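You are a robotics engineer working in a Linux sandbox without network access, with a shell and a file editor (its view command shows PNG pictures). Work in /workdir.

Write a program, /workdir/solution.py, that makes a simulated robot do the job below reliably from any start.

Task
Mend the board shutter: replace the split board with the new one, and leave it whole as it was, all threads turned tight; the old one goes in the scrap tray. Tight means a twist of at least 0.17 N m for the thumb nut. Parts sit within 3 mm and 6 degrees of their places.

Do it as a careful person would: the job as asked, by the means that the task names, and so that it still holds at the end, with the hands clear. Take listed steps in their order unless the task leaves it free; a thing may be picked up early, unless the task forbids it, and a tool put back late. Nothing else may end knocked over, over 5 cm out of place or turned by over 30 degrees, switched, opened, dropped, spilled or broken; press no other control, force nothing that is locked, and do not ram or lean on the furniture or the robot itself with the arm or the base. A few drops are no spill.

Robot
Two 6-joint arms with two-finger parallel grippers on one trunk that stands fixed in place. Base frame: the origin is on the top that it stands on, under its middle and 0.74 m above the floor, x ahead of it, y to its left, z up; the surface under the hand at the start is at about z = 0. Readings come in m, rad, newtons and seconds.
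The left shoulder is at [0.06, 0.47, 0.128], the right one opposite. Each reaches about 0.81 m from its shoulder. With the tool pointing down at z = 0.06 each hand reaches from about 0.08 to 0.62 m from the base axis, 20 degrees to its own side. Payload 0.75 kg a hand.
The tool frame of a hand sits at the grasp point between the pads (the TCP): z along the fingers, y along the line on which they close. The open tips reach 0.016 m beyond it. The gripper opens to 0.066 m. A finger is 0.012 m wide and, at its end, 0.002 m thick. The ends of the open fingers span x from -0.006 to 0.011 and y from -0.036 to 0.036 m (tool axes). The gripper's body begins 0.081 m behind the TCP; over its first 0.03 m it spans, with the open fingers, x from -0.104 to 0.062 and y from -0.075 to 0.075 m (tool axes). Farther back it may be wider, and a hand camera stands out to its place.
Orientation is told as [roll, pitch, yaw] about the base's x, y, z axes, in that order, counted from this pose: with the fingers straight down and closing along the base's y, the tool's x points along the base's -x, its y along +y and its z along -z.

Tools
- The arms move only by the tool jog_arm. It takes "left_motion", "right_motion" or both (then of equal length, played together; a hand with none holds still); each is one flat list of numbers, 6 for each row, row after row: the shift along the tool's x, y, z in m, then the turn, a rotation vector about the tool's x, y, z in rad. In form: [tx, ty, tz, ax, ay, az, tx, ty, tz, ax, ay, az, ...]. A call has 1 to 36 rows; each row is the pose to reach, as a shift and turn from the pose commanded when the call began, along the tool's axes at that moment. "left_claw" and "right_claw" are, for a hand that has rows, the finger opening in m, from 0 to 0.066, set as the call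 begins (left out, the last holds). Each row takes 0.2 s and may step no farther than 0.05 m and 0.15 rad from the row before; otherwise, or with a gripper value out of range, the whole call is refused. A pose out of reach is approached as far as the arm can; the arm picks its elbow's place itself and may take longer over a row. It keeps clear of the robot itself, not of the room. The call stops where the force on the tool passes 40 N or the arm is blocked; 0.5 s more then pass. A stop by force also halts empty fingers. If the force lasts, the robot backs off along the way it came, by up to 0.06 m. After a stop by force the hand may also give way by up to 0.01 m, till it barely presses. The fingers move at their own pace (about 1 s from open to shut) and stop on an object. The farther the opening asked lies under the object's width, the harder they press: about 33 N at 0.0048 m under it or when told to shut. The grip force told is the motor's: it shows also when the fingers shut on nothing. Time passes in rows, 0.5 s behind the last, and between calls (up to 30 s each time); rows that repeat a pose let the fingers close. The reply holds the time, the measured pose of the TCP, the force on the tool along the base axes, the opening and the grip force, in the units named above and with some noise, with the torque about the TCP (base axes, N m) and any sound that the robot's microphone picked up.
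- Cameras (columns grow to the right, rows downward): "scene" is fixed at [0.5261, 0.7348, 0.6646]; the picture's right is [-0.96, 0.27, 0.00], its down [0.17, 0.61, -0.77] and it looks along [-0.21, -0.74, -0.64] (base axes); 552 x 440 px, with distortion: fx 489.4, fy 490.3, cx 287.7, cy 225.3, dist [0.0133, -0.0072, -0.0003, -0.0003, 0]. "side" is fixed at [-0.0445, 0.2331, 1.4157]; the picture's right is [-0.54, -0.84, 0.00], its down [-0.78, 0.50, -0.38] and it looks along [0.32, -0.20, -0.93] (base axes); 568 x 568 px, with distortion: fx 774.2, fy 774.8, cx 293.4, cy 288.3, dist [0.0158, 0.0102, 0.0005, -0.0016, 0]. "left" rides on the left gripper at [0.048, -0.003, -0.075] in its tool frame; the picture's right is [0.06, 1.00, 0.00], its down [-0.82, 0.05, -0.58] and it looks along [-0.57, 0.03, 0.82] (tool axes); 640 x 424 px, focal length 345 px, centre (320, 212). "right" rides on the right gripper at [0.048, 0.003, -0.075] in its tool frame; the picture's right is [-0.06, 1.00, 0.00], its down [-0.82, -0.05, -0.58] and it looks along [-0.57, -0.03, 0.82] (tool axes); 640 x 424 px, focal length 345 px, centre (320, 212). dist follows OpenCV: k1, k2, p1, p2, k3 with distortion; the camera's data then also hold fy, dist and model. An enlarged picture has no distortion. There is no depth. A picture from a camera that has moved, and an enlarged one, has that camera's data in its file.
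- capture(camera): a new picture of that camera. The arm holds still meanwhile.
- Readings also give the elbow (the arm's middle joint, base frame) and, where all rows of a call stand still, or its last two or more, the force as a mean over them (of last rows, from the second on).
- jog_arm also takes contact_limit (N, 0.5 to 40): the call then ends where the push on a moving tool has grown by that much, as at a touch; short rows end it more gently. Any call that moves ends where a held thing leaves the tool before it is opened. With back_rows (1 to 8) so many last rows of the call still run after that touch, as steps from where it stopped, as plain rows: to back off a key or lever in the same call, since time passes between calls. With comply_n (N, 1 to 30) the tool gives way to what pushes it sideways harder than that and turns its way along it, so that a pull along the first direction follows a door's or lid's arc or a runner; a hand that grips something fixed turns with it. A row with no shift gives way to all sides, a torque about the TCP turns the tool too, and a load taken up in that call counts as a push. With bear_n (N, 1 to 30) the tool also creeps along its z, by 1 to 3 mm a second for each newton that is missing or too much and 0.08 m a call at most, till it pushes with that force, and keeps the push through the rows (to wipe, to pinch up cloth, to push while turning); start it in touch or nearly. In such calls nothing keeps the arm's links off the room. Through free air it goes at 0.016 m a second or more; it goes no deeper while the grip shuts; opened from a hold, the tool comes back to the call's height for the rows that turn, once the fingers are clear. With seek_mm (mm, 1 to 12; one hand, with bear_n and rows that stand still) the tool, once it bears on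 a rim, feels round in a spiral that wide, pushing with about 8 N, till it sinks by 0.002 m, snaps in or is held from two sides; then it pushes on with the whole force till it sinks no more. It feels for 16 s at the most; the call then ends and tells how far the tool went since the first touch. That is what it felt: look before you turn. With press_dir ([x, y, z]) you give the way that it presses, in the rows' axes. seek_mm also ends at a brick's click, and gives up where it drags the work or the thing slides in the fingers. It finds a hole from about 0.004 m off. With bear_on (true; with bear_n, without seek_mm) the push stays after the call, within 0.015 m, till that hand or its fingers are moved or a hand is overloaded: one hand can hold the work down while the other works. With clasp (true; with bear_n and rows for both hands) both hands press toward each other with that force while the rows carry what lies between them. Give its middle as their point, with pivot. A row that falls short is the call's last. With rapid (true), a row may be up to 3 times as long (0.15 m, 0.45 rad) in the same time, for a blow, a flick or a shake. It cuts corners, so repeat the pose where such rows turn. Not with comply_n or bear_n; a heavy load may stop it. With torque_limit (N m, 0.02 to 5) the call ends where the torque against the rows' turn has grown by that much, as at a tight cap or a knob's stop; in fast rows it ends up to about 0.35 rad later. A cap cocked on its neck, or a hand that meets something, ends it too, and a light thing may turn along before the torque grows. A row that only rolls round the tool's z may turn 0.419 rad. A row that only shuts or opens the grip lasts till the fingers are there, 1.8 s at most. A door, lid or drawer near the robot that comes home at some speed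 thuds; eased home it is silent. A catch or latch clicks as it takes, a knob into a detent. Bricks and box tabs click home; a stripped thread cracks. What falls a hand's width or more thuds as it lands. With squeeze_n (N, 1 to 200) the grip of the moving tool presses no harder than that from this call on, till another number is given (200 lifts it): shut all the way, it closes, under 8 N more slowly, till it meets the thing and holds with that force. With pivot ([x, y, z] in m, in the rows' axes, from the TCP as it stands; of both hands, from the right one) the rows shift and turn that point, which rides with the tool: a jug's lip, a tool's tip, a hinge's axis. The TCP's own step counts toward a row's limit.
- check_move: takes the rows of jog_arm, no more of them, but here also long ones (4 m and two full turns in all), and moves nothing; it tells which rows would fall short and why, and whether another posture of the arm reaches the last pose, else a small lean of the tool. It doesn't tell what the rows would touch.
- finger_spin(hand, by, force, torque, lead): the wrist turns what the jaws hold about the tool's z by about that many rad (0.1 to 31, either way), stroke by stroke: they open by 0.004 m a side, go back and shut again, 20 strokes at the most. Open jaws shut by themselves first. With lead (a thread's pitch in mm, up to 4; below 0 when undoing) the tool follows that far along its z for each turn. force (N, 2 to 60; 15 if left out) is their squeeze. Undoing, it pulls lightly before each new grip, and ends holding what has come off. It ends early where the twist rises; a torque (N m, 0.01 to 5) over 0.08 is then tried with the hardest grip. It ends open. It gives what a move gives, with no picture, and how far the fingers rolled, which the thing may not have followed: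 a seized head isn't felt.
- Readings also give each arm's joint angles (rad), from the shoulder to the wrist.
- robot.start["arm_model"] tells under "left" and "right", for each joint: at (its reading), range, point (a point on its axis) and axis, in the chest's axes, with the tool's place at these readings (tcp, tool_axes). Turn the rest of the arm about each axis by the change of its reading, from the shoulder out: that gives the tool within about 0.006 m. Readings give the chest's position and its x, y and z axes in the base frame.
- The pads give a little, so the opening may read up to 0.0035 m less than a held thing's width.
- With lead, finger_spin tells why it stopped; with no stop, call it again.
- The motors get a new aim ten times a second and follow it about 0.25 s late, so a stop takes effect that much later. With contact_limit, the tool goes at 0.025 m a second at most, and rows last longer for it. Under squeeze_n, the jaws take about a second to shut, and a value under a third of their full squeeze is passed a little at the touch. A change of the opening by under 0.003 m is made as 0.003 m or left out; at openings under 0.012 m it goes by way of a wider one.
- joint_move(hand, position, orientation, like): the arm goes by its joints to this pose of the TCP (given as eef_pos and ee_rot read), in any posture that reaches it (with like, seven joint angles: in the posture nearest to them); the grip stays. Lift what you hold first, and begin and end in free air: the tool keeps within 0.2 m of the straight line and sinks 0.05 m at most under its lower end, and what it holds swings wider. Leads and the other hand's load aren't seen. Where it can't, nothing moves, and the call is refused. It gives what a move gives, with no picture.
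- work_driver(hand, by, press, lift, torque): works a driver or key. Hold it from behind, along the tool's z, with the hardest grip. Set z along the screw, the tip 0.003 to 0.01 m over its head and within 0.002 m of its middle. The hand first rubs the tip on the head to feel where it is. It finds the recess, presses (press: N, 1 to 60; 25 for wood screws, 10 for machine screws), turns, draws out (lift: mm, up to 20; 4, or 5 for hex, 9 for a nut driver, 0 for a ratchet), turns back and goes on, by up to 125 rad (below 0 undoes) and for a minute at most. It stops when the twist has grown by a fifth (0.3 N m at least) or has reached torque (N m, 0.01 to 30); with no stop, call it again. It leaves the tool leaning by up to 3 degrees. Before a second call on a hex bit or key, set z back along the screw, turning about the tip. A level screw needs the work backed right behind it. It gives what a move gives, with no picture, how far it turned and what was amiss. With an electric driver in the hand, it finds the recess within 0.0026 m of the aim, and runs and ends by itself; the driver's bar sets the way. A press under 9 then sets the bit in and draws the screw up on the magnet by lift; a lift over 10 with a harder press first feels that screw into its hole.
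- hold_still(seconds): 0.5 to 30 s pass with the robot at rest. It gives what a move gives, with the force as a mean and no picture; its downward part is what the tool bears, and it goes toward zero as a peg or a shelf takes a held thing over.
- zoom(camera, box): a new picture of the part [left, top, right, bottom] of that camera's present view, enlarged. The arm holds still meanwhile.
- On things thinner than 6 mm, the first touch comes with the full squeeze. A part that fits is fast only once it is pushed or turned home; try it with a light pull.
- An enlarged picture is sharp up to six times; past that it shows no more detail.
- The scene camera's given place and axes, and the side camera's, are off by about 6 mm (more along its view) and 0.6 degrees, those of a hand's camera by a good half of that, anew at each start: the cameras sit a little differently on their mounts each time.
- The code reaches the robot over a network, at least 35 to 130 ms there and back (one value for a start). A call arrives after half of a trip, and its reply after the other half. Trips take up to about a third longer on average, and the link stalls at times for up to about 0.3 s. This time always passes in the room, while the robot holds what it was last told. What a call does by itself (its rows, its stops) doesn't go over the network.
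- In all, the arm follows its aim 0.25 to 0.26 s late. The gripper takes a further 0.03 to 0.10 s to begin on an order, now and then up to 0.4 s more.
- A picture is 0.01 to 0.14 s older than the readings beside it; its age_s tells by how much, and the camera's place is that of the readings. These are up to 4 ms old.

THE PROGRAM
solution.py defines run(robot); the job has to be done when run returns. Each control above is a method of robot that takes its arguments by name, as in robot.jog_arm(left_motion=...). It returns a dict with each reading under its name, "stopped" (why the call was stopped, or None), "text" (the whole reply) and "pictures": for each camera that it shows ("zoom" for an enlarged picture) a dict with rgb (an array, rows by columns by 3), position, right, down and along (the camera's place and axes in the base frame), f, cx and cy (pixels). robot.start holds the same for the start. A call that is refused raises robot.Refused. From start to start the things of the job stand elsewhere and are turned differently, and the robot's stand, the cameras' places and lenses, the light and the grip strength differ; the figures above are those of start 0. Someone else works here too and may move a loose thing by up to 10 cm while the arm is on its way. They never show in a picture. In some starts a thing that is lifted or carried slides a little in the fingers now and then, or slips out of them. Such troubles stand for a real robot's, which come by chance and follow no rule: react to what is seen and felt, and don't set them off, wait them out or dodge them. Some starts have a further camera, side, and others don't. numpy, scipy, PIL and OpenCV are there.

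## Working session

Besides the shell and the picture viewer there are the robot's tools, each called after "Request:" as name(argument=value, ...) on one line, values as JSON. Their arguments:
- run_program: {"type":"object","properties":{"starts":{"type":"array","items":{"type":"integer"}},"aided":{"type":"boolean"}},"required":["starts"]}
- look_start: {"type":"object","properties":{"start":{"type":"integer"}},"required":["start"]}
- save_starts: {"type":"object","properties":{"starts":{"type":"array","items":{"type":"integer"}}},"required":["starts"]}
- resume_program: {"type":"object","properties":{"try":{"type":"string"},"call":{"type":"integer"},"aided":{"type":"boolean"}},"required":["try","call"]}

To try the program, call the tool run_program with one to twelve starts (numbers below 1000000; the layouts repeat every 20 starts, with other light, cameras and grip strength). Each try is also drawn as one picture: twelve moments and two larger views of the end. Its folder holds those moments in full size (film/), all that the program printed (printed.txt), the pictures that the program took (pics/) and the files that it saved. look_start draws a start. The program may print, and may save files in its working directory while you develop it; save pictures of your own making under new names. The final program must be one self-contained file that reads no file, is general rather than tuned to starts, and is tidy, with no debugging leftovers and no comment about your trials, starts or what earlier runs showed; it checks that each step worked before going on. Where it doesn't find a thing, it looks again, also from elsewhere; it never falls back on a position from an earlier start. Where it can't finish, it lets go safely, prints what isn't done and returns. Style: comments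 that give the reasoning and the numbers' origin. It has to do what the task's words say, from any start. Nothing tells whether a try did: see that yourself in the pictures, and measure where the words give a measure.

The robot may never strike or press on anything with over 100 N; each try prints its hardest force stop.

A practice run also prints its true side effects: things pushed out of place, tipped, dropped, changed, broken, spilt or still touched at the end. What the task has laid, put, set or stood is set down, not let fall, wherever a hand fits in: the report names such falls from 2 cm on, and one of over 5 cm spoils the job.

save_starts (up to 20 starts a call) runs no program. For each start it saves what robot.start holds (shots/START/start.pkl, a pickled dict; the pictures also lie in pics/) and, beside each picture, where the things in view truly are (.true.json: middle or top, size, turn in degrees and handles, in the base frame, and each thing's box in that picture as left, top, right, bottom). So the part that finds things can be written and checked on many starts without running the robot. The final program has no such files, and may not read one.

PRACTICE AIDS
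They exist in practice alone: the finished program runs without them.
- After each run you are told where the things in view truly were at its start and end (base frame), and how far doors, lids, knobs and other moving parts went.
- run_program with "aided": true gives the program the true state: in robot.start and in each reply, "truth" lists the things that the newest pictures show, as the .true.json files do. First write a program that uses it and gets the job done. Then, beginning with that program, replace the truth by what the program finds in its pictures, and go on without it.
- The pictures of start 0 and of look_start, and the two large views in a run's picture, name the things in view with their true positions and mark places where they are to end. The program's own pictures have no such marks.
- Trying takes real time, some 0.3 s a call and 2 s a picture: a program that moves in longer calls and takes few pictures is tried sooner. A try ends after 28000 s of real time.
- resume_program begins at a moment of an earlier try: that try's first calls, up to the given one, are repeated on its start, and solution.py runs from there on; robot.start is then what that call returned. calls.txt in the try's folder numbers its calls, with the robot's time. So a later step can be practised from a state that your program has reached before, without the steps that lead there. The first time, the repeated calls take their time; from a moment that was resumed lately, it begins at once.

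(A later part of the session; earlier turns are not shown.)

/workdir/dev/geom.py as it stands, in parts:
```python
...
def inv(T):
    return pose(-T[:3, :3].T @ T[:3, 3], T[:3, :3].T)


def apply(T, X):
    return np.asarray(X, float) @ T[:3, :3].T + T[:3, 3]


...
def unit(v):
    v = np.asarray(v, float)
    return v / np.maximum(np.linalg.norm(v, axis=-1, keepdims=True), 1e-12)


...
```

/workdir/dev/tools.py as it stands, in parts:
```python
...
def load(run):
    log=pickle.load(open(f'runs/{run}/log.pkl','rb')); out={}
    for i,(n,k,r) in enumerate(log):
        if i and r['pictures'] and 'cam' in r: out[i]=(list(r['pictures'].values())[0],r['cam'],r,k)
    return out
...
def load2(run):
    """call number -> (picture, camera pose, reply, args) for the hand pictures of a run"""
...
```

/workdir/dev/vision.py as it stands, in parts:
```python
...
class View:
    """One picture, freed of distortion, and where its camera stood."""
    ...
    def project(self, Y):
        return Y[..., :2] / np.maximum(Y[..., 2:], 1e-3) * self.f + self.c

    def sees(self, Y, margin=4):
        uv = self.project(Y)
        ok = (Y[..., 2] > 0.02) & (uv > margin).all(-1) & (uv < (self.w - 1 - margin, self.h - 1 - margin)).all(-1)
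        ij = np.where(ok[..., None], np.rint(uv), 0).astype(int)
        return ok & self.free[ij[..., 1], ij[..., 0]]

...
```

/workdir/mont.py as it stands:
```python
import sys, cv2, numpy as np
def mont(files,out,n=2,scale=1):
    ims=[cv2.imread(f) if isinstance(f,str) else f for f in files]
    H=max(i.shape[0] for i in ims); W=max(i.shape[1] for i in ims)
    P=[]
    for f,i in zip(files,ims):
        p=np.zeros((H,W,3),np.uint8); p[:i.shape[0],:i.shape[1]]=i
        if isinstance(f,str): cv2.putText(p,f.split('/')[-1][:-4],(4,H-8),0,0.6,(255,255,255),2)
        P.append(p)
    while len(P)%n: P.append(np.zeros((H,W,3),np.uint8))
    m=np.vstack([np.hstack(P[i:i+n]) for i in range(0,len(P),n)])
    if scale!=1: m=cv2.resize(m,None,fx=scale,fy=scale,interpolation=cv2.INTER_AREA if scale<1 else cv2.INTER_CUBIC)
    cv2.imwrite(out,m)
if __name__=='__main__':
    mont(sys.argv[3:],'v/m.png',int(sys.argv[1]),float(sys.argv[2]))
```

```bash
cd /workdir; python3 rep.py 013 170 | cut -c1-175 | head -150
```

```text
##### runs/013_start0 done at 990.6
92 t220   fix right 0.41 53 px 2.8 surprise [-0.4  0.   0.2] [0.1 0.4 0.2] at [  71.4 -147.7   93.1]
290 t600   confirm left strap 0.89 84 change [-0.7 -0.1 -3.6 -0.4  7.7 -1.3] at [ -0.6 105.   44.3  -9.1   2.9  -2.5]
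presses [1, 1, 1, 1, 1, 1, 1]
##### runs/013_start1 done at 1118.4
97 t233   fix right 0.61 48 px 2.8 surprise [ 0.2 -0.6 -0.5] [ 0.4 -0.1  1.5] at [  69.2 -147.1   93.3]
227 t505   fix left 0.66 77 px 5.5 surprise [-0.2 -0.1 -0.8] [-0.4 -0.1 -1.7] at [ 0.1 23.8 68.9]
324 t657   fix left 0.28 81 px 3.1 surprise [ 0.  -0.4 -0.3] [-0.9  0.7  0. ] at [ 70.1 103.9 100.4]
506 t1011   fix right 0.50 94 px 2.5 surprise [-0.3  0.1 -0.4] [-1.3  0.4  0.7] at [ -69.9 -105.6   92.7]
presses [1, 1, 1, 4, 1, 1, 3]
##### runs/013_start2 done at 1092.8
176 t425   fix left 0.22 71 px 2.9 surprise [ 0.2 -0.7 -0.2] [-1.2  0.7  0.4] at [-31.3 106.9  97.5]
236 t530   confirm new board 1.00 117 change [ 0.1 -4.3 -0.9 -2.5 -1.   3.2] at [ 171.3 -218.9   25.    -2.7    1.5    3.4]
305 t628   fix right 0.66 67 px 7.5 surprise [0.2 0.1 0.4] [ 1.  -0.2  0.7] at [ -32.6 -104.7   93.7]
392 t792   hold near left nut 0.65 20 change [ 0.9 -0.1 -1.4  1.   1.3  0. ] hold [ -0.   -0.  -18.1   0.1  -1.5  -0. ] gap 0.0222
392 t792   hold near left nut 0.90 27 change [  0.3  -0.1  -0.9  -0.6 -47.    0. ] hold [  1.    0.  -18.5   1.7 -49.8   0. ] gap 0.0222
presses [2, 2, 1, 1, 2, 1, 1]
##### runs/013_start3 done at 1024.6
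85 t208   fix right 0.54 49 px 3.0 surprise [ 0.5 -0.8  0.2] [ 2.4 -0.3 -2.1] at [  70.2 -145.1   92.7]
134 t316   fix left 1.00 100 px 8.9 surprise [-1.1 -3.   0.2] [ 0.8  2.7 -0.4] at [ 72.1 105.  114.4]
214 t474   fix left 0.65 77 px 5.7 surprise [0.6 0.7 0.2] [-1.4 -1.3 -2.8] at [-1.2 24.3 64.5]
271 t567   fix right 0.66 74 px 7.6 surprise [-0.2  0.1 -0.2] [-0.   0.8 -0.6] at [ -32.6 -104.5   93.1]
presses [1, 1, 1, 2, 1, 1, 1]
##### runs/013_start4 FAILED fit the left strap Trouble('the left strap is nowhere to be seen')
96 t227   fix right 0.68 56 px 2.7 surprise [ 0.2 -0.1  0.1] [0.4 0.2 0.9] at [  71.3 -147.7   91. ]
107 t246   fix left 0.99 135 px 12.1 surprise [ 1.   3.1 -0.7] [ 0.4 -1.9  5.3] at [-69.3 107.3 105.1]
255 t548   hold new board 0.71 68 change [ 0.2 -0.1 -0.   0.4 -3.1 -0.7] hold [ -25.5   -0.   -17.3   -1.7   -0.6 1565.3] gap 0.0542
255 t548   hold new board 0.71 67 change [ 0.3 -0.1 -0.1  0.3 -3.5 -0.7] hold [ -25.7   -0.   -17.3   -2.    -1.  1565.3] gap 0.0542
323 t647   confirm left strap 0.65 59 change [  0.2   0.5  -1.5  -0.5 -19.5   9.5] at [  1.4 104.8  47.2  -9.5 -24.1  11.4]
323 t647 NOT IN PLACE left strap
325 t649   confirm left strap 0.67 79 change [  0.2  -0.   -2.2  -0.3 -12.2   4.2] at [  1.4 104.2  46.4  -9.3 -16.8   6.1]
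353 t711    ! jog_arm stopped in row 6 (right hand): the arm was blocked (upper arm on something outside); the commanded pose is now the measured one
    raise Trouble('the %s is nowhere to be seen' % thing.name)
<run_path>.Trouble: the left strap is nowhere to be seen
presses [1, 2, 1]
##### runs/013_start5 FAILED take off the left strap Trouble('the left strap is nowhere to be seen')
178 t426   hold far left nut 0.65 22 change [ 0.3  0.  -1.1 -0.  -0.4  0. ] hold [  0.8   0.1 -20.2  -0.2   2.4  -0. ] gap 0.0223
178 t426   hold far left nut 0.91 31 change [-0.1  0.  -0.   0.3 46.3  0. ] hold [  0.8   0.1 -21.2  -0.5  49.1  -0. ] gap 0.0223
195 t452    ! jog_arm stopped in row 7 (left hand): the held thing left the tool; the commanded pose is now the measured one
195 t452 LOST the left strap is not in the fingers
    raise Trouble('the %s is nowhere to be seen' % thing.name)
<run_path>.Trouble: the left strap is nowhere to be seen
presses []
##### runs/013_start6 done at 1023.2
9 t17   fix left 0.21 23 px 19.1 surprise [-10.6   7.2   0.3] [2.3 9.2 1. ] at [128.5 230.1 219.7]
9 t17   fix left 0.21 24 px 27.2 surprise [-8.9  2.8 -0.2] [ 1.2 16.9 -1.3] at [128.5 230.1 219.7]
28 t61   fix right 0.95 87 px 12.3 surprise [0.8 3.8 2.9] [ -1.3  17.6 -12.1] at [ -68.8 -110.4  103.2]
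67 t153   fix right 0.96 82 px 7.0 surprise [-1.3  4.   1.3] [0.2 0.9 0.1] at [  68.9 -105.   105.5]
174 t416   hold far left nut 0.94 33 change [-2.5 -0.2  1.3  0.2  3.4  0. ] hold [  2.9  -0.2 -21.2  -0.2   3.4  -0. ] gap 0.0224
233 t508   fix left 0.69 84 px 5.8 surprise [-0.9  2.3  0.2] [ 0.2  0.9 -3.9] at [ 0.2 26.  68.3]
245 t535   confirm new board 1.00 107 change [-4.3  7.5  1.7 12.7  5.1 -6. ] at [ 171.  -220.    25.2    3.9   -4.1    2.2]
252 t547   hold new board 0.65 55 change [  0.2   0.    0.2   0.2 -42.2  -0.4] hold [ -24.3    0.1  -20.9  -30.4  -29.9 1567.1] gap 0.0543
252 t547   hold new board 0.79 66 change [  0.2  -0.1   1.9   0.4 -67.3  -0.7] hold [ -24.    -0.   -23.2  -50.2  -49.5 1567. ] gap 0.0543
402 t837   fix right 0.61 33 px 6.2 surprise [0.9 0.  0.1] [0.3 1.8 0.9] at [  71.2 -147.8   76.7]
presses [1, 1, 1, 1, 1, 1, 1]
##### runs/013_start7 done at 1086.7
88 t210   fix right 0.68 59 px 2.7 surprise [-0.  -0.3 -0.1] [ 0.5  0.4 -0.5] at [  68.3 -147.5   94.5]
181 t416    ! jog_arm stopped in row 12 (left hand): the held thing left the tool; the commanded pose is now the measured one
181 t416 LOST the left strap is not in the fingers
232 t498    ! jog_arm stopped in row 7 (left hand): the held thing left the tool; the commanded pose is now the measured one
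232 t498 LOST the split board is not in the fingers
247 t531   hold split board 0.62 75 change [-0.6  0.  -0.7  0.1 10.2  5.3] hold [  -26.      0.2   -17.1    -8.1     8.  -1576.1] gap 0.0542
260 t559   confirm new board 0.98 116 change [ 0.2 -6.8  0.9 -5.  -5.2  1.6] at [ 172.9 -219.7   25.6   -5.2    0.4    2.9]
268 t569   hold new board 0.71 84 change [ 0.3 -0.1  0.5  0.1  1.5 -0.4] hold [ -26.1   -0.1  -18.7    1.2    1.2 1571.2] gap 0.0542
268 t569   hold new board 0.71 84 change [ 0.3 -0.1  0.5  0.1  1.2 -0.5] hold [ -26.1   -0.1  -18.7    0.9    1.  1571.3] gap 0.0542
270 t575   hold new board 0.62 74 change [ 0.3 -0.1 -0.2  0.5 -2.  -0.1] hold [ -26.4   -0.2  -18.6   -1.1   -0.2 1571.4] gap 0.0542
270 t575   hold new board 0.62 74 change [ 0.5 -0.1 -0.2  0.4 -2.6 -0.1] hold [ -26.5   -0.2  -18.6   -1.5   -0.7 1571.4] gap 0.0542
presses [1, 1, 1, 1, 1, 2, 1]
##### runs/013_start8 done at 1067.5
28 t58   fix right 0.89 129 px 10.1 surprise [-2.9 -2.1 -1.6] [ 2.5 -5.6  9. ] at [ -68.8 -110.3  102.8]
221 t492   hold split board 0.62 69 change [-0.1  0.1  0.7  0.3  3.8 -2. ] hold [  -25.1     0.    -17.2    -3.3     2.7 -1568.7] gap 0.0542
223 t497   hold split board 0.70 69 change [ 0.7 -0.   0.1  0.3 -1.4  0.5] hold [  -24.9    -0.    -17.4    -2.1     1.6 -1569.2] gap 0.0542
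234 t521   confirm new board 1.00 117 change [-4.5 -8.8 -1.9 -2.  -2.2 -1.1] at [ 169.9 -221.5   24.6   -0.     5.    -5.4]
312 t640   hold far left nut 0.71 24 change [-0.7  0.1  0.3 -0.1 -0.1 -0. ] hold [  1.2   0.1 -19.1   0.1  -0.1   0. ] gap 0.0221
312 t640   hold far left nut 0.94 32 change [-1.4  0.2  2.2  0.3 41.8 -0. ] hold [  1.6   0.2 -21.1  -0.3  41.8   0. ] gap 0.0221
314 t642   hold far left nut 0.88 30 change [  1.   -0.2  -2.2  -0.2 -41.6   0. ] hold [  1.    0.1 -18.8  -0.    0.2   0. ] gap 0.0221
420 t856   fix right 0.64 75 px 2.9 surprise [-0.2  0.2  0.2] [2.9 1.4 2.3] at [  70.  -106.8   95.5]
presses [1, 1, 1, 1, 1, 2, 1]
##### runs/013_start9 done at 1055.5
20 t44   fix right 0.93 132 px 8.0 surprise [-1.1 -3.7 -0.9] [ 2.1 -4.5  3.9] at [ -73.1 -110.3  103.3]
47 t119   fix right 0.61 65 px 5.6 surprise [-0.   1.2  0.1] [-0.5  0.1  7. ] at [ -72.2 -106.4   88.8]
56 t131   fix right 0.09 59 px 4.8 surprise [ 0.1 -0.1  0.5] [ 1.  -0.7 -0.3] at [  71.9 -104.5  108.8]
85 t208   fix right 0.60 47 px 5.5 surprise [-1.3 -0.2 -0.2] [-0.6  0.7  0.3] at [  69.6 -104.5   89.1]
87 t210   fix right 0.68 40 px 2.9 surprise [ 0.3 -0.7 -0.2] [ 1.2 -0.6 -0.1] at [  71.8 -146.6   91.4]
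127 t306   fix left 0.48 78 px 2.8 surprise [-0.   0.3  0.3] [-0.6 -1.7 -3.2] at [-72.5 146.4  95.8]
135 t317   fix left 1.00 105 px 6.9 surprise [0.7 3.3 0.1] [-0.9 -0.9  0.7] at [ 75.8 101.8 108.8]
170 t400   hold far left nut 0.89 31 change [-2.4 -0.   0.9  0.3  2.2  0. ] hold [  3.2  -0.  -20.7  -0.3   2.2  -0. ] gap 0.0223
259 t540   fix right 0.59 67 px 7.0 surprise [ 0.1 -0.6  0. ] [ 2.3  0.1 -0.9] at [ -0.8 -25.4  61.4]
324 t635   hold far left nut 0.94 32 change [-2.4  0.2  0.7  0.3  4.2  0.1] hold [  0.9   0.2 -20.3  -0.3   4.2  -0.1] gap 0.0223
436 t857   fix right 0.64 78 px 2.9 surprise [-0.1  0.2 -0.2] [1.1 1.9 0. ] at [  71.8 -107.7   94.3]
488 t964   fix right 0.46 103 px 2.3 surprise [0.1 0.2 0.2] [0.9 0.2 1.3] at [ -69.6 -107.7   91. ]
presses [2, 1, 1, 2, 2, 1, 1]
##### runs/013_start10 done at 1090.1
28 t60   fix right 0.89 125 px 10.0 surprise [-2.3 -4.4 -1.9] [ 2.2 -5.1  5.7] at [ -72.5 -109.5  102.5]
95 t232   fix right 0.54 53 px 2.8 surprise [-0.  -0.3 -0.4] [-0.1  0.7  0.8] at [  70.4 -145.1   94.7]
173 t425   hold far left nut 0.91 32 change [-2.2 -0.   1.2 -0.1  2.2  0. ] hold [  2.2   0.  -20.1   0.1   2.2  -0. ] gap 0.0224
237 t538   confirm new board 0.94 111 change [  0.2 -11.   -3.7   1.4  -3.9   5.8] at [ 172.6 -218.8   24.9   -4.5    3.6    1.6]
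246 t551   hold new board 0.61 81 change [-0.1 -0.1  0.6 -0.2  3.3  0.4] hold [ -24.9   -0.1  -19.4    2.7    2.4 1570.4] gap 0.0542
246 t551   hold new board 0.71 84 change [-1.1 -0.1  0.6  0.2  3.5  0.3] hold [ -23.9   -0.1  -19.5    2.6    2.9 1570.5] gap 0.0542
248 t556   hold new board 0.61 71 change [ 0.7 -0.1 -0.3 -0.1 -2.9  0.3] hold [ -24.6   -0.1  -19.3    0.4    0.5 1570.2] gap 0.0542
presses [1, 1, 2, 1, 1, 2, 1]
##### runs/013_start11 done at 1025.8
9 t16   fix left 0.33 25 px 19.3 surprise [-11.2   7.1  -0.1] [1.1 8.  0.5] at [131.1 227.5 215.4]
9 t16   fix left 0.26 25 px 27.4 surprise [-9.4  2.8 -0.3] [ 0.8 16.6 -2.1] at [131.1 227.5 215.4]
185 t424   hold left strap 0.91 86 change [-2.5  0.   0.4  0.2 16.5  2.6] hold [ 34.3  -0.1 -14.3  -0.2  16.5  -2.6] gap 0.0294
226 t491   hold split board 0.70 63 change [ 0.  -0.1  0.3  0.1 -3.9 -0.7] hold [  -24.4     0.1   -18.4    13.7   -14.1 -1573.7] gap 0.0543
239 t516   confirm new board 1.00 115 change [-4.2 -4.5 -1.9 -8.7  1.8  2.4] at [ 171.4 -221.2   23.6   -2.6    2.2    2. ]
311 t623   hold far left nut 0.68 23 change [-0.4  0.1  0.8  0.6 -0.5 -0. ] hold [  1.4   0.1 -20.5  -0.6  -0.5   0. ] gap 0.0223
311 t623   hold far left nut 0.97 34 change [-1.5  0.2  3.2  0.7 35.  -0.1] hold [  2.2   0.2 -22.9  -0.7  35.    0.1] gap 0.0223
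458 t925   fix right 0.64 100 px 2.3 surprise [ 0.1  0.3 -0.1] [ 0.4 -0.1  0.8] at [ -71.3 -106.7   92.2]
presses [1, 1, 1, 1, 1, 1, 2]
```

```bash
cd /workdir; awk '$1>=314 && $1<=335' runs/013_start4/out.txt | cut -c1-220; echo; awk '$1>=184 && $1<=202' runs/013_start5/out.txt | cut -c1-220;  ls runs/013_start4 | grep -E 'ov_3[23]'; ls runs/013_start5 | grep -E 'ov_(19|20)'
```

```text
318 t640 hover [ 0.5  1.2 -0.3] [4.  0.7 0.9]
319 t642 PRESSED left strap 0 [ 0.3  0.8 -4.1  8.3  5.2  1.7] [-0.6  2.  -1.8]
320 t644 seated left strap [ 1.2 -0.7  4.7 -9.  -4.6  1.9] [-0.5  0.3  4.1]
323 t647   fix left 0.99 69 px 7.6 surprise [-0.1 -0.7  0.2] [-0.7  1.   0.3] at [-30.2 104.7  94.3]
323 t647   confirm left strap 0.65 59 change [  0.2   0.5  -1.5  -0.5 -19.5   9.5] at [  1.4 104.8  47.2  -9.5 -24.1  11.4]
323 t647 NOT IN PLACE left strap
325 t649   fix left 0.99 74 px 3.3 surprise [-0.   0.3  0.1] [ 0.2  0.6 -0.2] at [-31.3 104.2 100.8]
325 t649   confirm left strap 0.67 79 change [  0.2  -0.   -2.2  -0.3 -12.2   4.2] at [  1.4 104.2  46.4  -9.3 -16.8   6.1]
325 t649   scan left strap [('0.56', 81, 2, 9.0, 104.0, 45.0), ('0.26', 82, 2, 36.0, 105.0, 44.0), ('0.18', 70, 0, -35.0, 104.0, 45.0)]
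327 t652   fix left 0.96 173 px 4.3 surprise [ 0.2 -0.3 -0. ] [-0.1  0.7 -2.7] at [-30.6 105.5 217.9]
327 t652   scan left strap [('0.30', 92, 2, 194.0, 120.0, 46.0), ('0.41', 44, 5, 117.0, 122.0, 39.0), ('0.26', 95, 2, 193.0, 143.0, 46.0)]
329 t655   fix left 0.95 143 px 3.2 surprise [ 0.1 -0.3  0.1] [-0.7 -0.5 -1.4] at [ 11.  121.5 225.2]
329 t655   scan left strap [('0.52', 35, 2, 248.0, 116.0, 15.0), ('0.42', 28, 2, 245.0, 202.0, 15.0), ('0.35', 36, 4, 118.0, 125.0, 41.0)]
331 t658   fix left 0.93 251 px 4.1 surprise [-0.4 -0.1  0.6] [-0.9  0.6 -2.5] at [-109.6  117.   219.1]
331 t658   scan left strap [('0.57', 102, 7, 11.0, 105.0, 44.0), ('0.56', 43, 5, 111.0, 151.0, 39.0), ('0.50', 47, 0, -149.0, 200.0, 15.0)]
333 t663   fix left 0.77 11 px 4.7 surprise [0.4 0.  0.1] [-0.1 -1.3  0. ] at [129.1 121.6 220.3]
333 t663   scan left strap [('0.39', 49, 4, 131.0, 149.0, 51.0), ('0.30', 52, 2, 132.0, 176.0, 39.0), ('0.24', 43, 1, 207.0, 128.0, 40.0)]
335 t667   fix left 0.98 50 px 6.2 surprise [-1.  -0.5  0.6] [-0.4  1.7 -0.6] at [ 11.6 320.  218.9]
335 t667   scan left strap [('0.77', 44, 0, 136.0, 308.0, 16.0), ('0.77', 44, 0, 136.0, 335.0, 16.0), ('0.77', 41, 0, 136.0, 293.0, 16.0)]

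185 t436   fix left 1.00 66 px 5.8 surprise [-0.   1.1 -0.1] [ 0.2  0.9 -1. ] at [ 68.1 147.8  96.5]
185 t436   confirm far left nut 0.98 47 change [-1.3 -0.   1.4 -0.2 -2.  -0. ] at [ 70.1 147.4  43.7   1.5   0.9   1.8]
185 t436 ===== 5 take off the left strap cpu 15
187 t439   fix left 0.94 75 px 2.8 surprise [ 0.  -0.7  0.1] [-1.2 -0.7  1.7] at [-32.6 105.   99.3]
187 t439   confirm left strap 0.84 75 change [ 0.5  0.3 -0.1  0.2  5.5  2.5] at [  0.5 105.3  43.9   0.2   5.5   2.5]
191 t445 at left strap [-0.7  1.  -0.2 -1.6 -2.  -2.3] [ 0.   2.5 -0.7]
193 t449 lifted left strap by 29.6 [-32.1 105.8  81.1] 0.0296 33.0 [-0.4  0.4 -3.8]
194 t449   hold left strap 0.94 84 change [-0.5  0.2  0.2 -0.4  0.9  3.9] hold [ 32.1   0.  -12.4   0.4   0.9  -3.9] gap 0.0296
194 t449   fix left 0.95 41 px 5.5 surprise [ 0.1 -0.2  0.1] [0.3 0.8 0.7] at [-32.1 105.8  81.1]
195 t452    ! jog_arm stopped in row 7 (left hand): the held thing left the tool; the commanded pose is now the measured one
195 t452 carried left strap [  1.7 192.6  80.2] 0.0 [73. 73. 73. 73. 73. 73. 73. 57. 56. 56. 56. 56. 56.]
195 t452 LOST the left strap is not in the fingers
198 t456   fix left 0.77 105 px 4.2 surprise [-0.4  0.9 -0.2] [ 0.3 -0.4 -2.4] at [-30.  192.5 219.4]
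198 t456   scan left strap [('0.18', 94, 1, 203.0, 176.0, 40.0), ('0.15', 91, 0, 203.0, 236.0, 39.0), ('0.18', 49, 1, 197.0, 150.0, 16.0)]
200 t459   fix left 0.87 137 px 3.3 surprise [ 0.2 -0.4  0. ] [-0.4 -0.3 -0.4] at [ 12.1 121.9 222.9]
200 t459   scan left strap [('0.38', 46, 6, 24.0, 15.0, 50.0), ('0.32', 52, 3, 203.0, 123.0, 48.0), ('0.28', 44, 2, 208.0, 146.0, 41.0)]
202 t463   fix left 0.80 251 px 3.8 surprise [0.5 0.1 0.4] [-0.4  0.4 -0.3] at [-113.3  117.9  216.5]
202 t463   scan left strap [('0.48', 45, 5, 105.0, 172.0, 41.0), ('0.46', 40, 4, 106.0, 126.0, 41.0), ('0.29', 48, 0, -149.0, 225.0, 15.0)]
ov_323_confirm_left_strap.jpg
ov_323_look.jpg
ov_325_confirm_left_strap.jpg
ov_325_look.jpg
ov_327_look.jpg
ov_329_look.jpg
ov_331_look.jpg
ov_333_look.jpg
ov_335_look.jpg
ov_338_look.jpg
ov_194_look.jpg
ov_198_look.jpg
ov_200_look.jpg
ov_202_look.jpg
ov_204_look.jpg
ov_206_look.jpg
ov_208_look.jpg
```

```bash
cd /workdir; python3 mont.py 2 1 runs/013_start4/ov_325_confirm_left_strap.jpg runs/013_start4/ov_327_look.jpg runs/013_start5/ov_198_look.jpg runs/013_start5/ov_202_look.jpg; awk '$1>=178 && $1<=196' runs/013_start7/out.txt | cut -c1-200;  awk '$1>=228 && $1<=246' runs/013_start7/out.txt | cut -c1-200
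```

```text
179 t413 lifted left strap by 29.3 [-31.1 104.9  81.2] 0.0296 33.9 [ 0.4 -1.6 -3.1]
180 t413   hold left strap 0.94 87 change [0.5 0.  1.  1.3 5.2 4.2] hold [ 32.1  -0.1 -14.   -1.3   5.2  -4.2] gap 0.0296
180 t413   fix left 0.99 44 px 5.5 surprise [ 0.2 -0.2  0. ] [0.3 1.1 2.8] at [-31.1 104.9  81.2]
181 t416    ! jog_arm stopped in row 12 (left hand): the held thing left the tool; the commanded pose is now the measured one
181 t416 carried left strap [  2.5 288.9  64.9] 0.0 [74. 74. 74. 74. 74. 74. 74. 72. 58. 58. 58. 58. 58.]
181 t416 LOST the left strap is not in the fingers
184 t421   fix left 0.83 48 px 5.6 surprise [ 0.   0.7 -0.3] [ 0.6 -0.4  0.1] at [-29.6 288.5 220.4]
184 t421   scan left strap [('1.00', 82, 8, 2.0, 247.0, 17.0), ('0.92', 83, 4, -2.0, 249.0, 25.0), ('0.38', 78, 3, 28.0, 248.0, 25.0)]
186 t425   fix left 0.99 10 px 4.3 surprise [-0.3 -0.4 -0.2] [-0.9  0.1 -0.7] at [-27.7 247.8  70.3]
186 t425   confirm left strap 0.98 92 change [-1.2  1.8  3.4  3.9 -5.2 -2.4] at [  1.1 249.1  20.8   3.8  -5.6 -10.5]
191 t432 at left strap [ 0.3  0.1  0.7 -4.8  2.7  0.1] [-0.   0.4 -0.6]
193 t435 lifted left strap by 16.2 [-31.1 248.9  48. ] 0.0296 33.0 [ 0.6 -1.1 -3.5]
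194 t435   hold left strap 0.93 85 change [ 0.2  0.  -0.4  0.2 -4.9  0.1] hold [ 32.8   0.  -10.7  -0.2  -4.9  -0.1] gap 0.0296
194 t435   fix left 0.00 0 px 8.2 surprise [0. 0. 0.] [-0. -0. -0.] at [-31.1 248.9  48. ]
195 t438 carried left strap [  5.8 321.1  60.2] 0.0296 [58. 58. 58. 58. 58.]
196 t438   hold left strap 0.85 86 change [ 0.1 -0.1 -0.2  0.1  2.6 -1.2] hold [ 32.7  -0.  -10.6  -0.3  -2.3   1.1] gap 0.0296
196 t438   fix left 0.00 0 px 9.3 surprise [0. 0. 0.] [-0. -0. -0.] at [-27.  321.2  70.9]
230 t494 at split board [ 0.3 -0.1 -2.8  1.9  2.4 -2.1] [-2.5  5.4  0.3]
232 t498    ! jog_arm stopped in row 7 (left hand): the held thing left the tool; the commanded pose is now the measured one
232 t498 lifted split board by 25.1 [ 0.3 24.7 67.3] 0.0158 0.0 [ 0.9 -1.5 -1.7]
232 t498 LOST the split board is not in the fingers
236 t509   fix right 0.86 214 px 9.4 surprise [ 0.3  0.4 -1. ] [-0.5  1.1  3.5] at [-28.1  -2.6 213.8]
236 t509   scan split board [('0.70', 149, 33, -1.0, 1.0, 31.0), ('0.69', 148, 33, -1.0, 1.0, 31.0), ('0.49', 183, 14, 3.0, -3.0, 22.0)]
239 t520   fix left 0.86 126 px 5.7 surprise [0.6 0.8 0.5] [-0.8 -0.6 -0.1] at [ 0.2 29.2 81.9]
239 t520   confirm split board 0.89 105 change [-0.2 -0.3  0.  -2.6  0.1 -1.7] at [-0.8  0.3 30.6 -1.4  0.2 -0.5]
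244 t527 at split board [-1.   2.   1.3 -5.4 -9.2 -2. ] [-1.5  4.6 -0.8]
246 t531 lifted split board by 25.4 [-1.4 26.9 66.6] 0.0542 32.6 [ 1.7 -2.5 -1.9]
```

View /workdir/v/m.png

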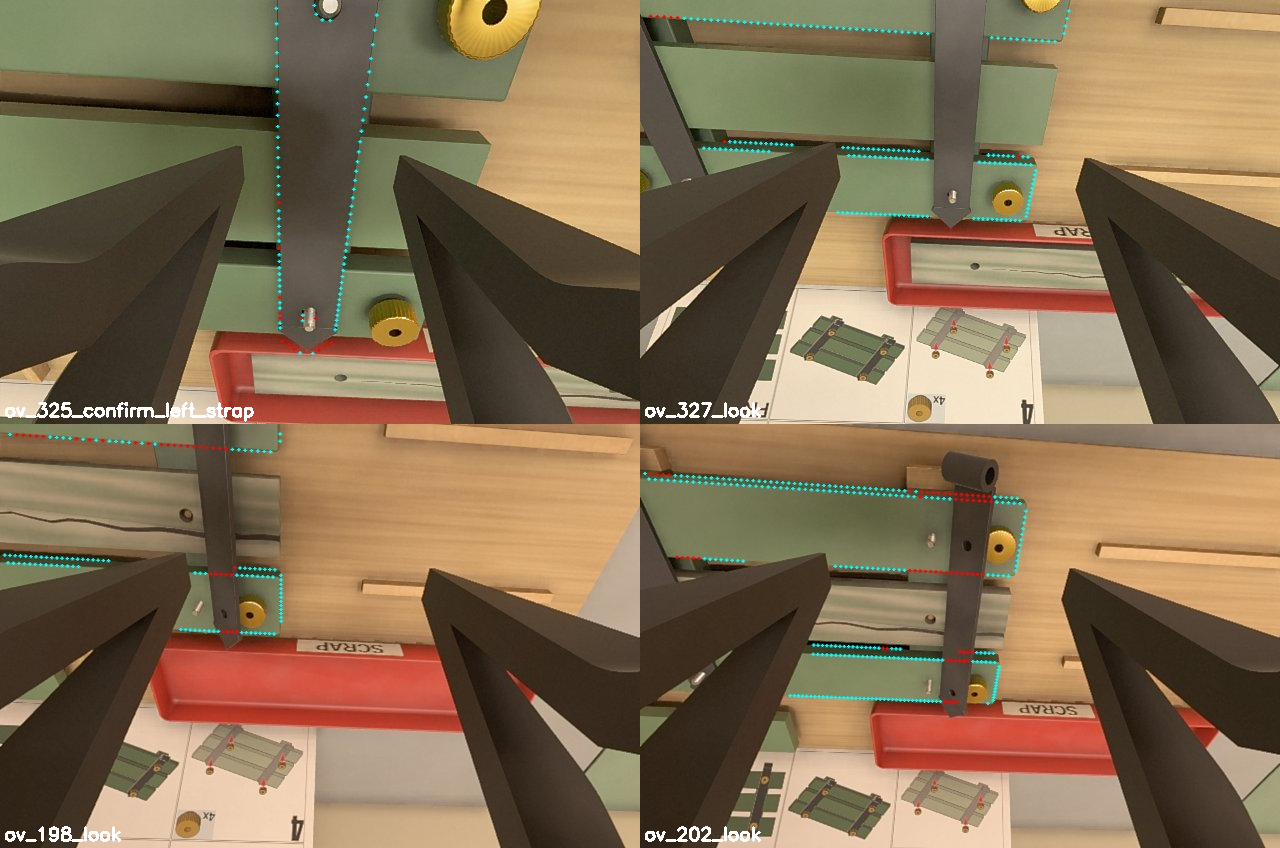

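```bash
cd /workdir; cat dev/tools.py; awk '$1>=346 && $1<=357' runs/013_start4/out.txt | grep -v scan | cut -c1-200; cat > /tmp/a.py <<'E'
import pickle,numpy as np
L=pickle.load(open('runs/013_start4/log.pkl','rb'))
for i in range(349,356):
    n,k,r=L[i]; print(i+1,n,list(k),r['right_eef_pos'],r['right_joint angles'],r['right_elbow'],r['left_eef_pos'],r['stopped'])
import glob
st=pickle.load(open('shots/4/start.pkl','rb'))
print(st['arm_model']['right']['range']); print(st['arm_model']['right']['point'])
E
python3 - < /tmp/a.py; ls runs/013_start4/film | head -20
```

```text
import pickle
from dev.vision import *
from mont import mont
def draw(view,fits,scale=1.5,gain=1.0):
    im=cv2.resize((np.clip((view.img/255)**0.7*gain,0,1)*255).astype(np.uint8)[:,:,::-1],None,fx=scale,fy=scale,interpolation=cv2.INTER_CUBIC)
    for F in fits:
        if not hasattr(F,'debug'): continue
        for u,ok in zip(F.debug[0],F.debug[2]):
            cv2.circle(im,tuple(int(x) for x in ((u+.5)*scale-.5)*16),20,(255,255,0) if ok else (0,0,255),-1,cv2.LINE_AA,4)
    return im
def read_pose(r,h): return pose(r[h+'_eef_pos'],Rotation.from_euler('xyz',r[h+'_ee_rot']).as_matrix()@DOWN)
def cam_pose(p):
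    u,_,vt=np.linalg.svd(np.c_[p['right'],p['down'],p['along']]); return pose(p['position'],u@vt)
def load(run):
    log=pickle.load(open(f'runs/{run}/log.pkl','rb')); out={}
    for i,(n,k,r) in enumerate(log):
        if i and r['pictures'] and 'cam' in r: out[i]=(list(r['pictures'].values())[0],r['cam'],r,k)
    return out
def ortho_img(pic,C,z,x0,x1,y0,y1,res,grid=.01,gain=1.):
    v=View(pic,C); X,Y=np.meshgrid(np.arange(x0,x1,res),np.arange(y1,y0,-res))
    uv=v.project(apply(inv(C),np.stack([X,Y,0*X+z],-1)))
    im=cv2.remap(v.img,uv.astype(np.float32),None,cv2.INTER_CUBIC); im=(np.clip(np.maximum(im/255,0)**.7*gain,0,1)*255).astype(np.uint8)[:,:,::-1].copy()
    o=im.copy()
    for x in np.arange(np.ceil(x0/grid),x1/grid):
        u=int(round((x*grid-x0)/res)); cv2.line(o,(u,0),(u,9999),(255,255,0),1)
        if x%2==0: cv2.putText(im,'%d'%round(x*grid*1e3),(u-10,12),0,.4,(255,255,255))
    for y in np.arange(np.ceil(y0/grid),y1/grid):
        u=int(round((y1-y*grid)/res)); cv2.line(o,(0,u),(9999,u),(255,255,0),1)
        if y%2==0: cv2.putText(im,'%d'%round(y*grid*1e3),(0,u+4),0,.4,(255,255,255))
    return cv2.addWeighted(im,.8,o,.2,0)

from dev.arm import *
def hand_view(D,i):
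    p,C,r,k=D[i]; v=View(p,C); a=Arm.__new__(Arm); a.mount=inv(r['tool'])@C
    class L: last=r
    a.link=L; a.side=k['camera']; a.mask_fingers(v); return v
np.set_printoptions(suppress=True,linewidth=200)
def mm(v,d=1): return np.round(np.asarray(v)*1e3,d)
def sig(F,prior): return mm(np.sqrt(np.diag(np.linalg.inv(F.info+prior))),2)
import glob
def load2(run):
    """call number -> (picture, camera pose, reply, args) for the hand pictures of a run"""
    log=pickle.load(open(f'runs/{run}/log.pkl','rb')); out={}
    files=sorted(f for f in glob.glob(f'runs/{run}/pics/*.png') if not f.split('/')[-1].startswith('000'))
    k=0
    for i,(n,a,r) in enumerate(log):
        for c,p in r['pictures'].items():
            f=files[k]; k+=1
            assert c in f,(c,f)
            if 'cam' in r: out[i+1]=(Lazy(p,f),r['cam'],r,a)
    return out,log
class Lazy(dict):
    def __init__(s,p,f): dict.__init__(s,p); s.f=f
    def __missing__(s,k): return cv2.imread(s.f)[:,:,::-1]
347 t696   fix left 0.00 0 px 6.2 surprise [0. 0. 0.] [-0. -0. -0.] at [129.4 321.6 218.4]
350 t704   fix right 0.00 0 px 5.1 surprise [0. 0. 0.] [-0. -0. -0.] at [ 130.7 -122.7  215.3]
352 t708   fix right 1.00 41 px 6.5 surprise [-0.3 -0.8 -0.2] [-0.1  0.8 -0.7] at [   9.  -315.5  220. ]
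353 t711    ! jog_arm stopped in row 6 (right hand): the arm was blocked (upper arm on something outside); the commanded pose is now the measured one
354 t711   fix right 0.74 31 px 6.6 surprise [ 0.1 -0.1 -0.1] [ 0.8 -0.3  0.3] at [ -80.4 -326.2  216.3]
356 t716   fix right 0.00 0 px 6.5 surprise [0. 0. 0.] [-0. -0. -0.] at [ 130.3 -316.4  219.2]
356 t716 Traceback (most recent call last):
350 capture ['camera'] [0.4297, -0.1308, 0.2149] [0.726, 0.586, 0.0, 0.75, 0.042, 1.833, 0.728] [0.221, -0.3268, 0.345] [0.2541, 0.3995, 0.2014] None
351 jog_arm ['right_motion', 'right_claw'] [0.3055, -0.3197, 0.2204] [0.513, -0.236, 0.0, 1.854, 0.052, 1.524, 0.52] [0.049, -0.4761, 0.4339] [0.2539, 0.3996, 0.2012] None
352 capture ['camera'] [0.3055, -0.3197, 0.2204] [0.513, -0.236, 0.0, 1.854, 0.052, 1.524, 0.52] [0.049, -0.4761, 0.4339] [0.2539, 0.3996, 0.2012] None
353 jog_arm ['right_motion', 'right_claw'] [0.2149, -0.3297, 0.2165] [0.689, -0.487, 0.0, 2.075, 0.049, 1.571, 0.716] [-0.0081, -0.5259, 0.421] [0.2538, 0.3996, 0.2011] stopped in row 6 (right hand): the arm was blocked (upper arm on something outside); the commanded pose is now the measured one
354 capture ['camera'] [0.2149, -0.3297, 0.2165] [0.689, -0.487, 0.0, 2.075, 0.049, 1.571, 0.716] [-0.0081, -0.5259, 0.421] [0.2538, 0.3996, 0.2011] None
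355 jog_arm ['right_motion', 'right_claw'] [0.4284, -0.3211, 0.2198] [0.354, 0.138, 0.0, 1.426, 0.059, 1.595, 0.353] [0.154, -0.4351, 0.4171] [0.2536, 0.3998, 0.201] None
356 capture ['camera'] [0.4284, -0.3211, 0.2198] [0.354, 0.138, 0.0, 1.426, 0.059, 1.595, 0.353] [0.154, -0.4351, 0.4171] [0.2536, 0.3998, 0.201] None
[[-3.05433, 3.05433], [-1.81514, 1.22173], [0.0, 0.0], [0.03491, 3.10669], [-3.05433, 3.05433], [-1.8326, 2.19911], [-3.05433, 3.05433]]
[[0.06, -0.47, -0.048], [0.06, -0.47, 0.0], [0.06, -0.47, 0.0], [0.1192, -0.3996, 0.2917], [0.2452, -0.2497, 0.332], [0.3082, -0.1747, 0.3522], [0.3067, -0.1761, 0.2475]]
00_0s.png
01_20s.png
02_64s.png
03_95s.png
04_123s.png
05_174s.png
06_220s.png
07_309s.png
08_387s.png
09_480s.png
10_658s.png
11_716s.png
```

View /workdir/runs/013_start4/film.png

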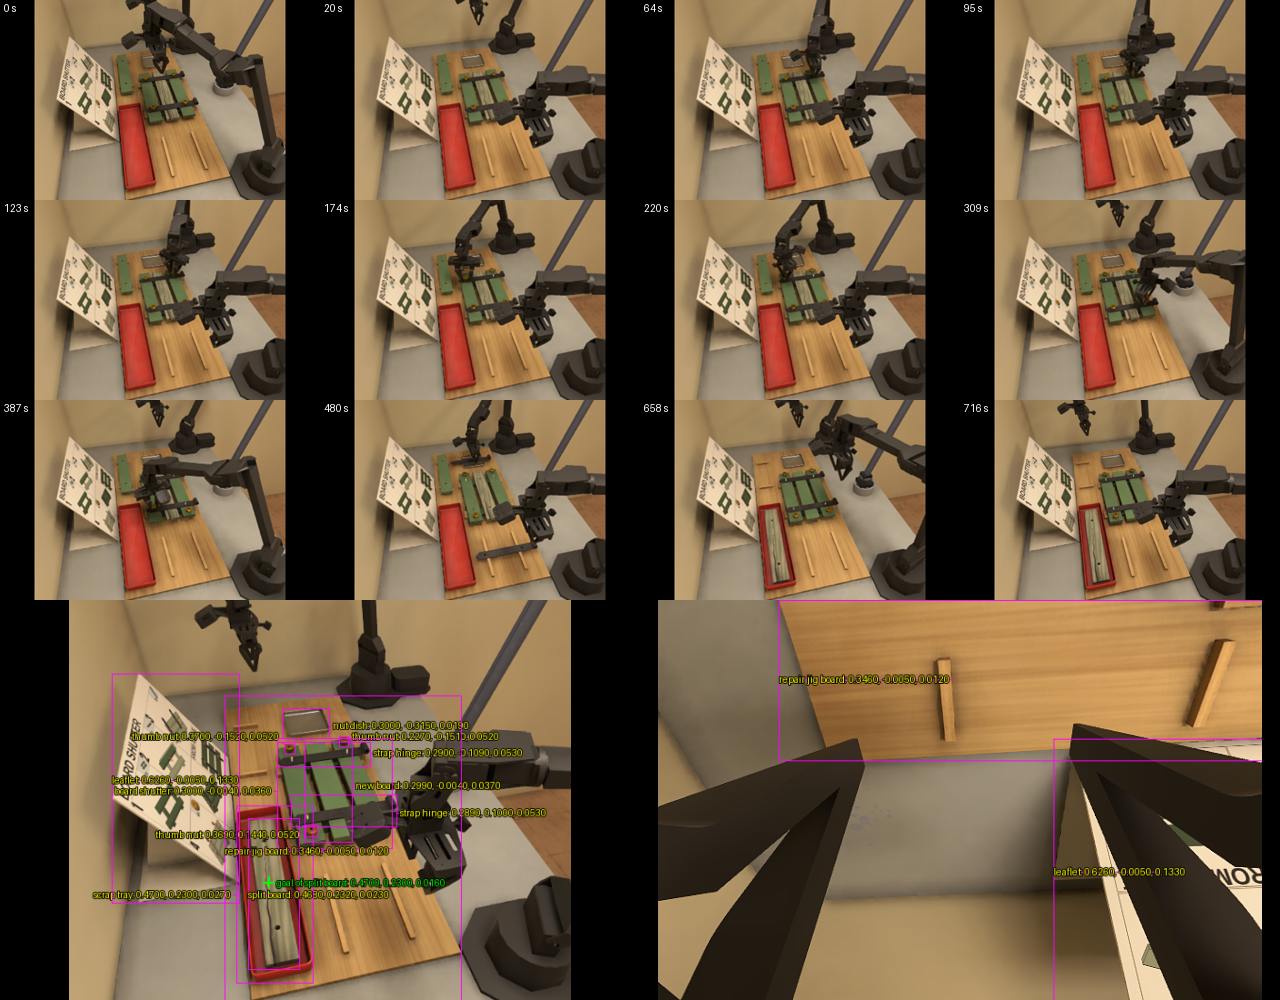

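```bash
cd /workdir; cat > /tmp/a.py <<'E'
import pickle,numpy as np
np.set_printoptions(suppress=True,precision=3,linewidth=200)
for s in (0,2,5,7):
    L=pickle.load(open(f'runs/013_start{s}/log.pkl','rb'))
    for h in('left','right'):
        E=np.array([r[h+'_elbow'] for n,k,r in L]); Q=np.array([r[h+'_joint angles'] for n,k,r in L]); P=np.array([r[h+'_eef_pos'] for n,k,r in L])
        i=np.abs(E[:,1]).argmax(); j=E[:,0].argmin()
        print(s,h,'maxy',E[i],P[i],'minx',E[j],P[j],'q2',Q[:,1].min(),Q[:,1].max(),'q3min',Q[:,3].min())
E
python3 - < /tmp/a.py; cat ed.py mont.py; cat /tmp/fake.py
```

```text
0 left maxy [0.03  0.518 0.429] [0.188 0.263 0.22 ] minx [-0.036  0.503  0.417] [0.248 0.401 0.219] q2 -0.534 0.808 q3min 0.82
0 right maxy [-0.035 -0.505  0.417] [ 0.248 -0.399  0.22 ] minx [-0.056 -0.479  0.411] [ 0.248 -0.457  0.201] q2 -0.586 0.454 q3min 1.234
2 left maxy [-0.004  0.557  0.414] [0.177 0.316 0.219] minx [-0.05   0.516  0.41 ] [0.23  0.4   0.197] q2 -0.597 0.618 q3min 1.08
2 right maxy [-0.036 -0.508  0.416] [ 0.25  -0.411  0.199] minx [-0.04  -0.507  0.415] [ 0.25  -0.411  0.202] q2 -0.552 0.613 q3min 1.197
5 left maxy [0.027 0.527 0.427] [0.181 0.261 0.223] minx [-0.034  0.504  0.417] [0.25  0.4   0.221] q2 -0.527 0.639 q3min 0.899
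5 right maxy [-0.059 -0.552  0.397] [ 0.186 -0.373  0.223] minx [-0.059 -0.552  0.397] [ 0.186 -0.373  0.223] q2 -0.689 0.396 q3min 1.045
7 left maxy [-0.006  0.517  0.423] [0.245 0.349 0.199] minx [-0.033  0.505  0.417] [0.249 0.397 0.221] q2 -0.527 0.819 q3min 0.759
7 right maxy [-0.033 -0.504  0.417] [ 0.247 -0.4    0.219] minx [-0.054 -0.483  0.412] [ 0.246 -0.458  0.198] q2 -0.581 0.463 q3min 1.058
def ed(f,*pairs):
    p='/workdir/dev/'+f+'.py'; t=open(p).read()
    for a,b in zip(pairs[::2],pairs[1::2]):
        if isinstance(a,tuple):
            assert t.count(a[0])==1,(f,a[0],t.count(a[0])); i=t.index(a[0]); j=t.index(a[1],i) if a[1] else len(t); t=t[:i]+b+t[j:]
        else:
            assert t.count(a)==1,(f,a,t.count(a)); t=t.replace(a,b)
    open(p,'w').write(t)
import sys, cv2, numpy as np
def mont(files,out,n=2,scale=1):
    ims=[cv2.imread(f) if isinstance(f,str) else f for f in files]
    H=max(i.shape[0] for i in ims); W=max(i.shape[1] for i in ims)
    P=[]
    for f,i in zip(files,ims):
        p=np.zeros((H,W,3),np.uint8); p[:i.shape[0],:i.shape[1]]=i
        if isinstance(f,str): cv2.putText(p,f.split('/')[-1][:-4],(4,H-8),0,0.6,(255,255,255),2)
        P.append(p)
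    while len(P)%n: P.append(np.zeros((H,W,3),np.uint8))
    m=np.vstack([np.hstack(P[i:i+n]) for i in range(0,len(P),n)])
    if scale!=1: m=cv2.resize(m,None,fx=scale,fy=scale,interpolation=cv2.INTER_AREA if scale<1 else cv2.INTER_CUBIC)
    cv2.imwrite(out,m)
if __name__=='__main__':
    mont(sys.argv[3:],'v/m.png',int(sys.argv[1]),float(sys.argv[2]))
# crude dry run: kinematics only, stale pictures -> catches typos in the first steps
import pickle,numpy as np,sys,os
os.makedirs('/tmp/dry',exist_ok=True); os.chdir('/tmp/dry')
exec(open('/workdir/solution.py').read())
st=pickle.load(open('/workdir/shots/0/start.pkl','rb'))
class R:
    start=st
    def jog_arm(s,**k): return dict(stopped=None,text='',time=0.)
    def capture(s,camera): return dict(stopped=None,text='',pictures={camera:st['pictures'][camera]})
run(R()); print(open('out.txt').read())
```

View /workdir/runs/013_start7/film.png

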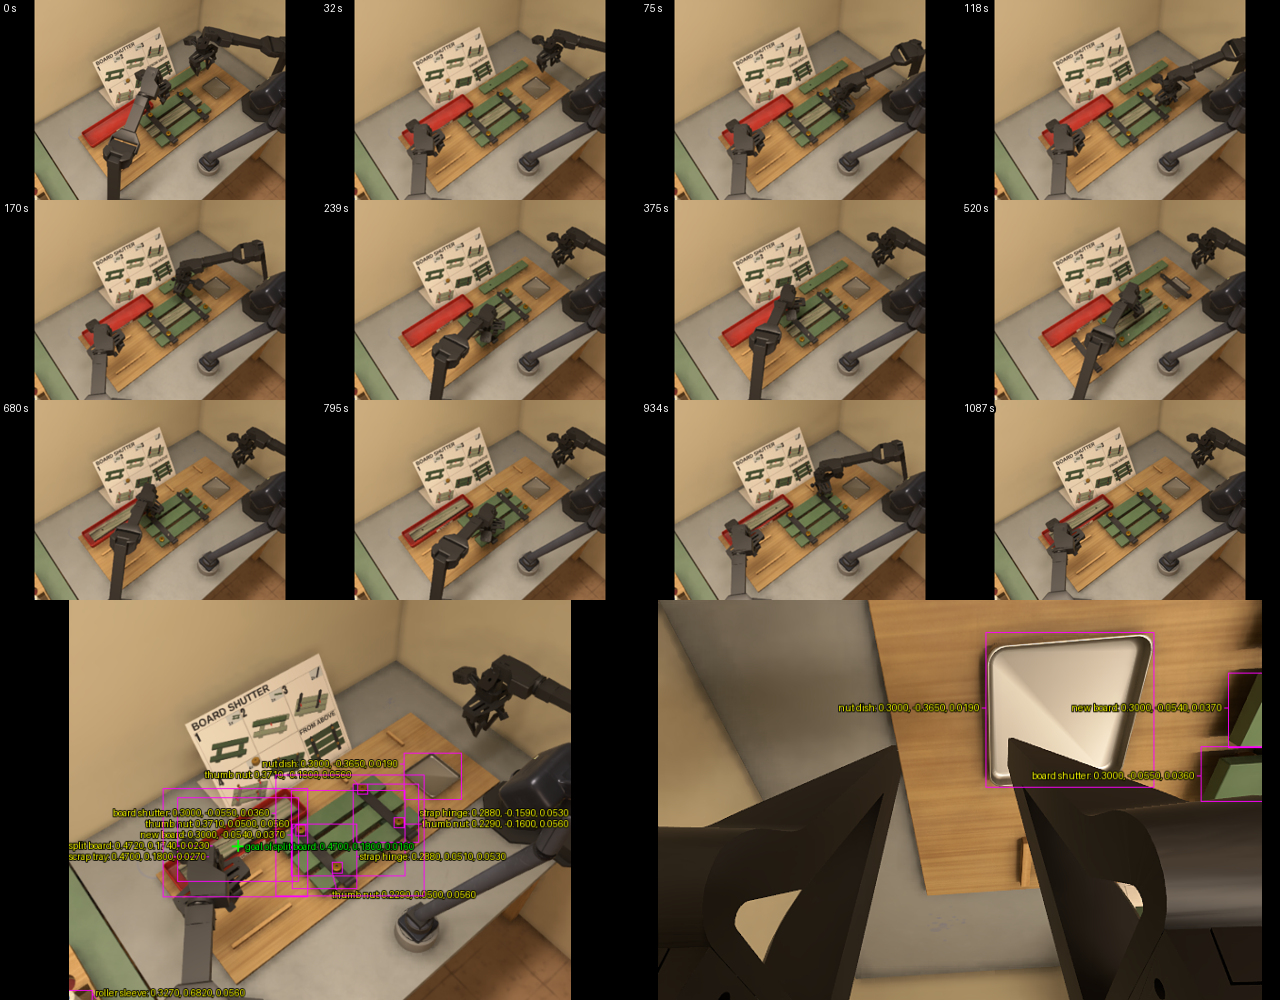

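```bash
cd /workdir; cat > /tmp/a.py <<'E'
import glob,cv2,numpy as np
from mont import mont
from dev.tools import *
D,log=load2('013_start0')
z=[i for i in D if 'zoom' in log[i-1][0]]
print(z)
ims=[cv2.imread(D[z[0]][0].f)]
# crops of parked nuts seen obliquely
out=[]
for i,(p,C,r,k) in D.items():
    if 190<i<300 and log[i-1][0]=='capture':
        v=View(p,C)
        for x in(-.071,.071):
            for y in(-.148,.148):
                Y=apply(inv(C),(x,y,.052)); u=v.project(Y)
                if v.sees(Y,45):
                    d=unit(C[:3,3]-(x,y,.052)); out.append((d[2],Y[2],i,u,p.f))
out.sort(key=lambda t:t[0]+3*t[1])
for o in out[:10]: print(o[:4])
cr=[]
for o in out[:12]:
    im=cv2.imread(o[4]); u=o[3].astype(int); cr.append(cv2.resize(im[u[1]-45:u[1]+45,u[0]-45:u[0]+45],(320,320),interpolation=cv2.INTER_CUBIC))
mont(cr[:8],'v/a.png',4); a=cv2.imread('v/a.png')
mont([cv2.imread(D[z[0]][0].f),cv2.imread(D[z[2]][0].f)],'v/b.png',2); b=cv2.imread('v/b.png')
cv2.imwrite('v/m.png',np.vstack([a,cv2.resize(b,(1280,b.shape[0]*1280//b.shape[1]))]))
E
python3 - < /tmp/a.py
```

```text
[303, 353, 396, 442]
(np.float64(0.4447381477000833), np.float64(0.1717333872901666), 217, array([165.73419271, 377.40945663]))
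(np.float64(0.49447870231249197), np.float64(0.1790912827519625), 250, array([470.07389557, 353.54039602]))
(np.float64(0.4905040748583097), np.float64(0.18390297014133317), 250, array([200.35221693, 362.48003451]))
(np.float64(0.4998962987956297), np.float64(0.18209710565350495), 209, array([176.33424772, 343.86109177]))
(np.float64(0.4921508350359633), np.float64(0.1868135276023387), 209, array([441.59588326, 352.97549023]))
(np.float64(0.5554977696451343), np.float64(0.17203422250773162), 199, array([246.52422299, 340.4160833 ]))
(np.float64(0.5570072747539628), np.float64(0.17519857199527844), 260, array([252.0146078 , 333.18351061]))
(np.float64(0.5222777619057241), np.float64(0.190052295914571), 237, array([455.81404768, 334.03899917]))
(np.float64(0.5171478222154268), np.float64(0.19289109773710633), 237, array([200.36439196, 345.29150604]))
(np.float64(0.5683702644278801), np.float64(0.17882783822760753), 277, array([392.25962796, 328.18858276]))
```

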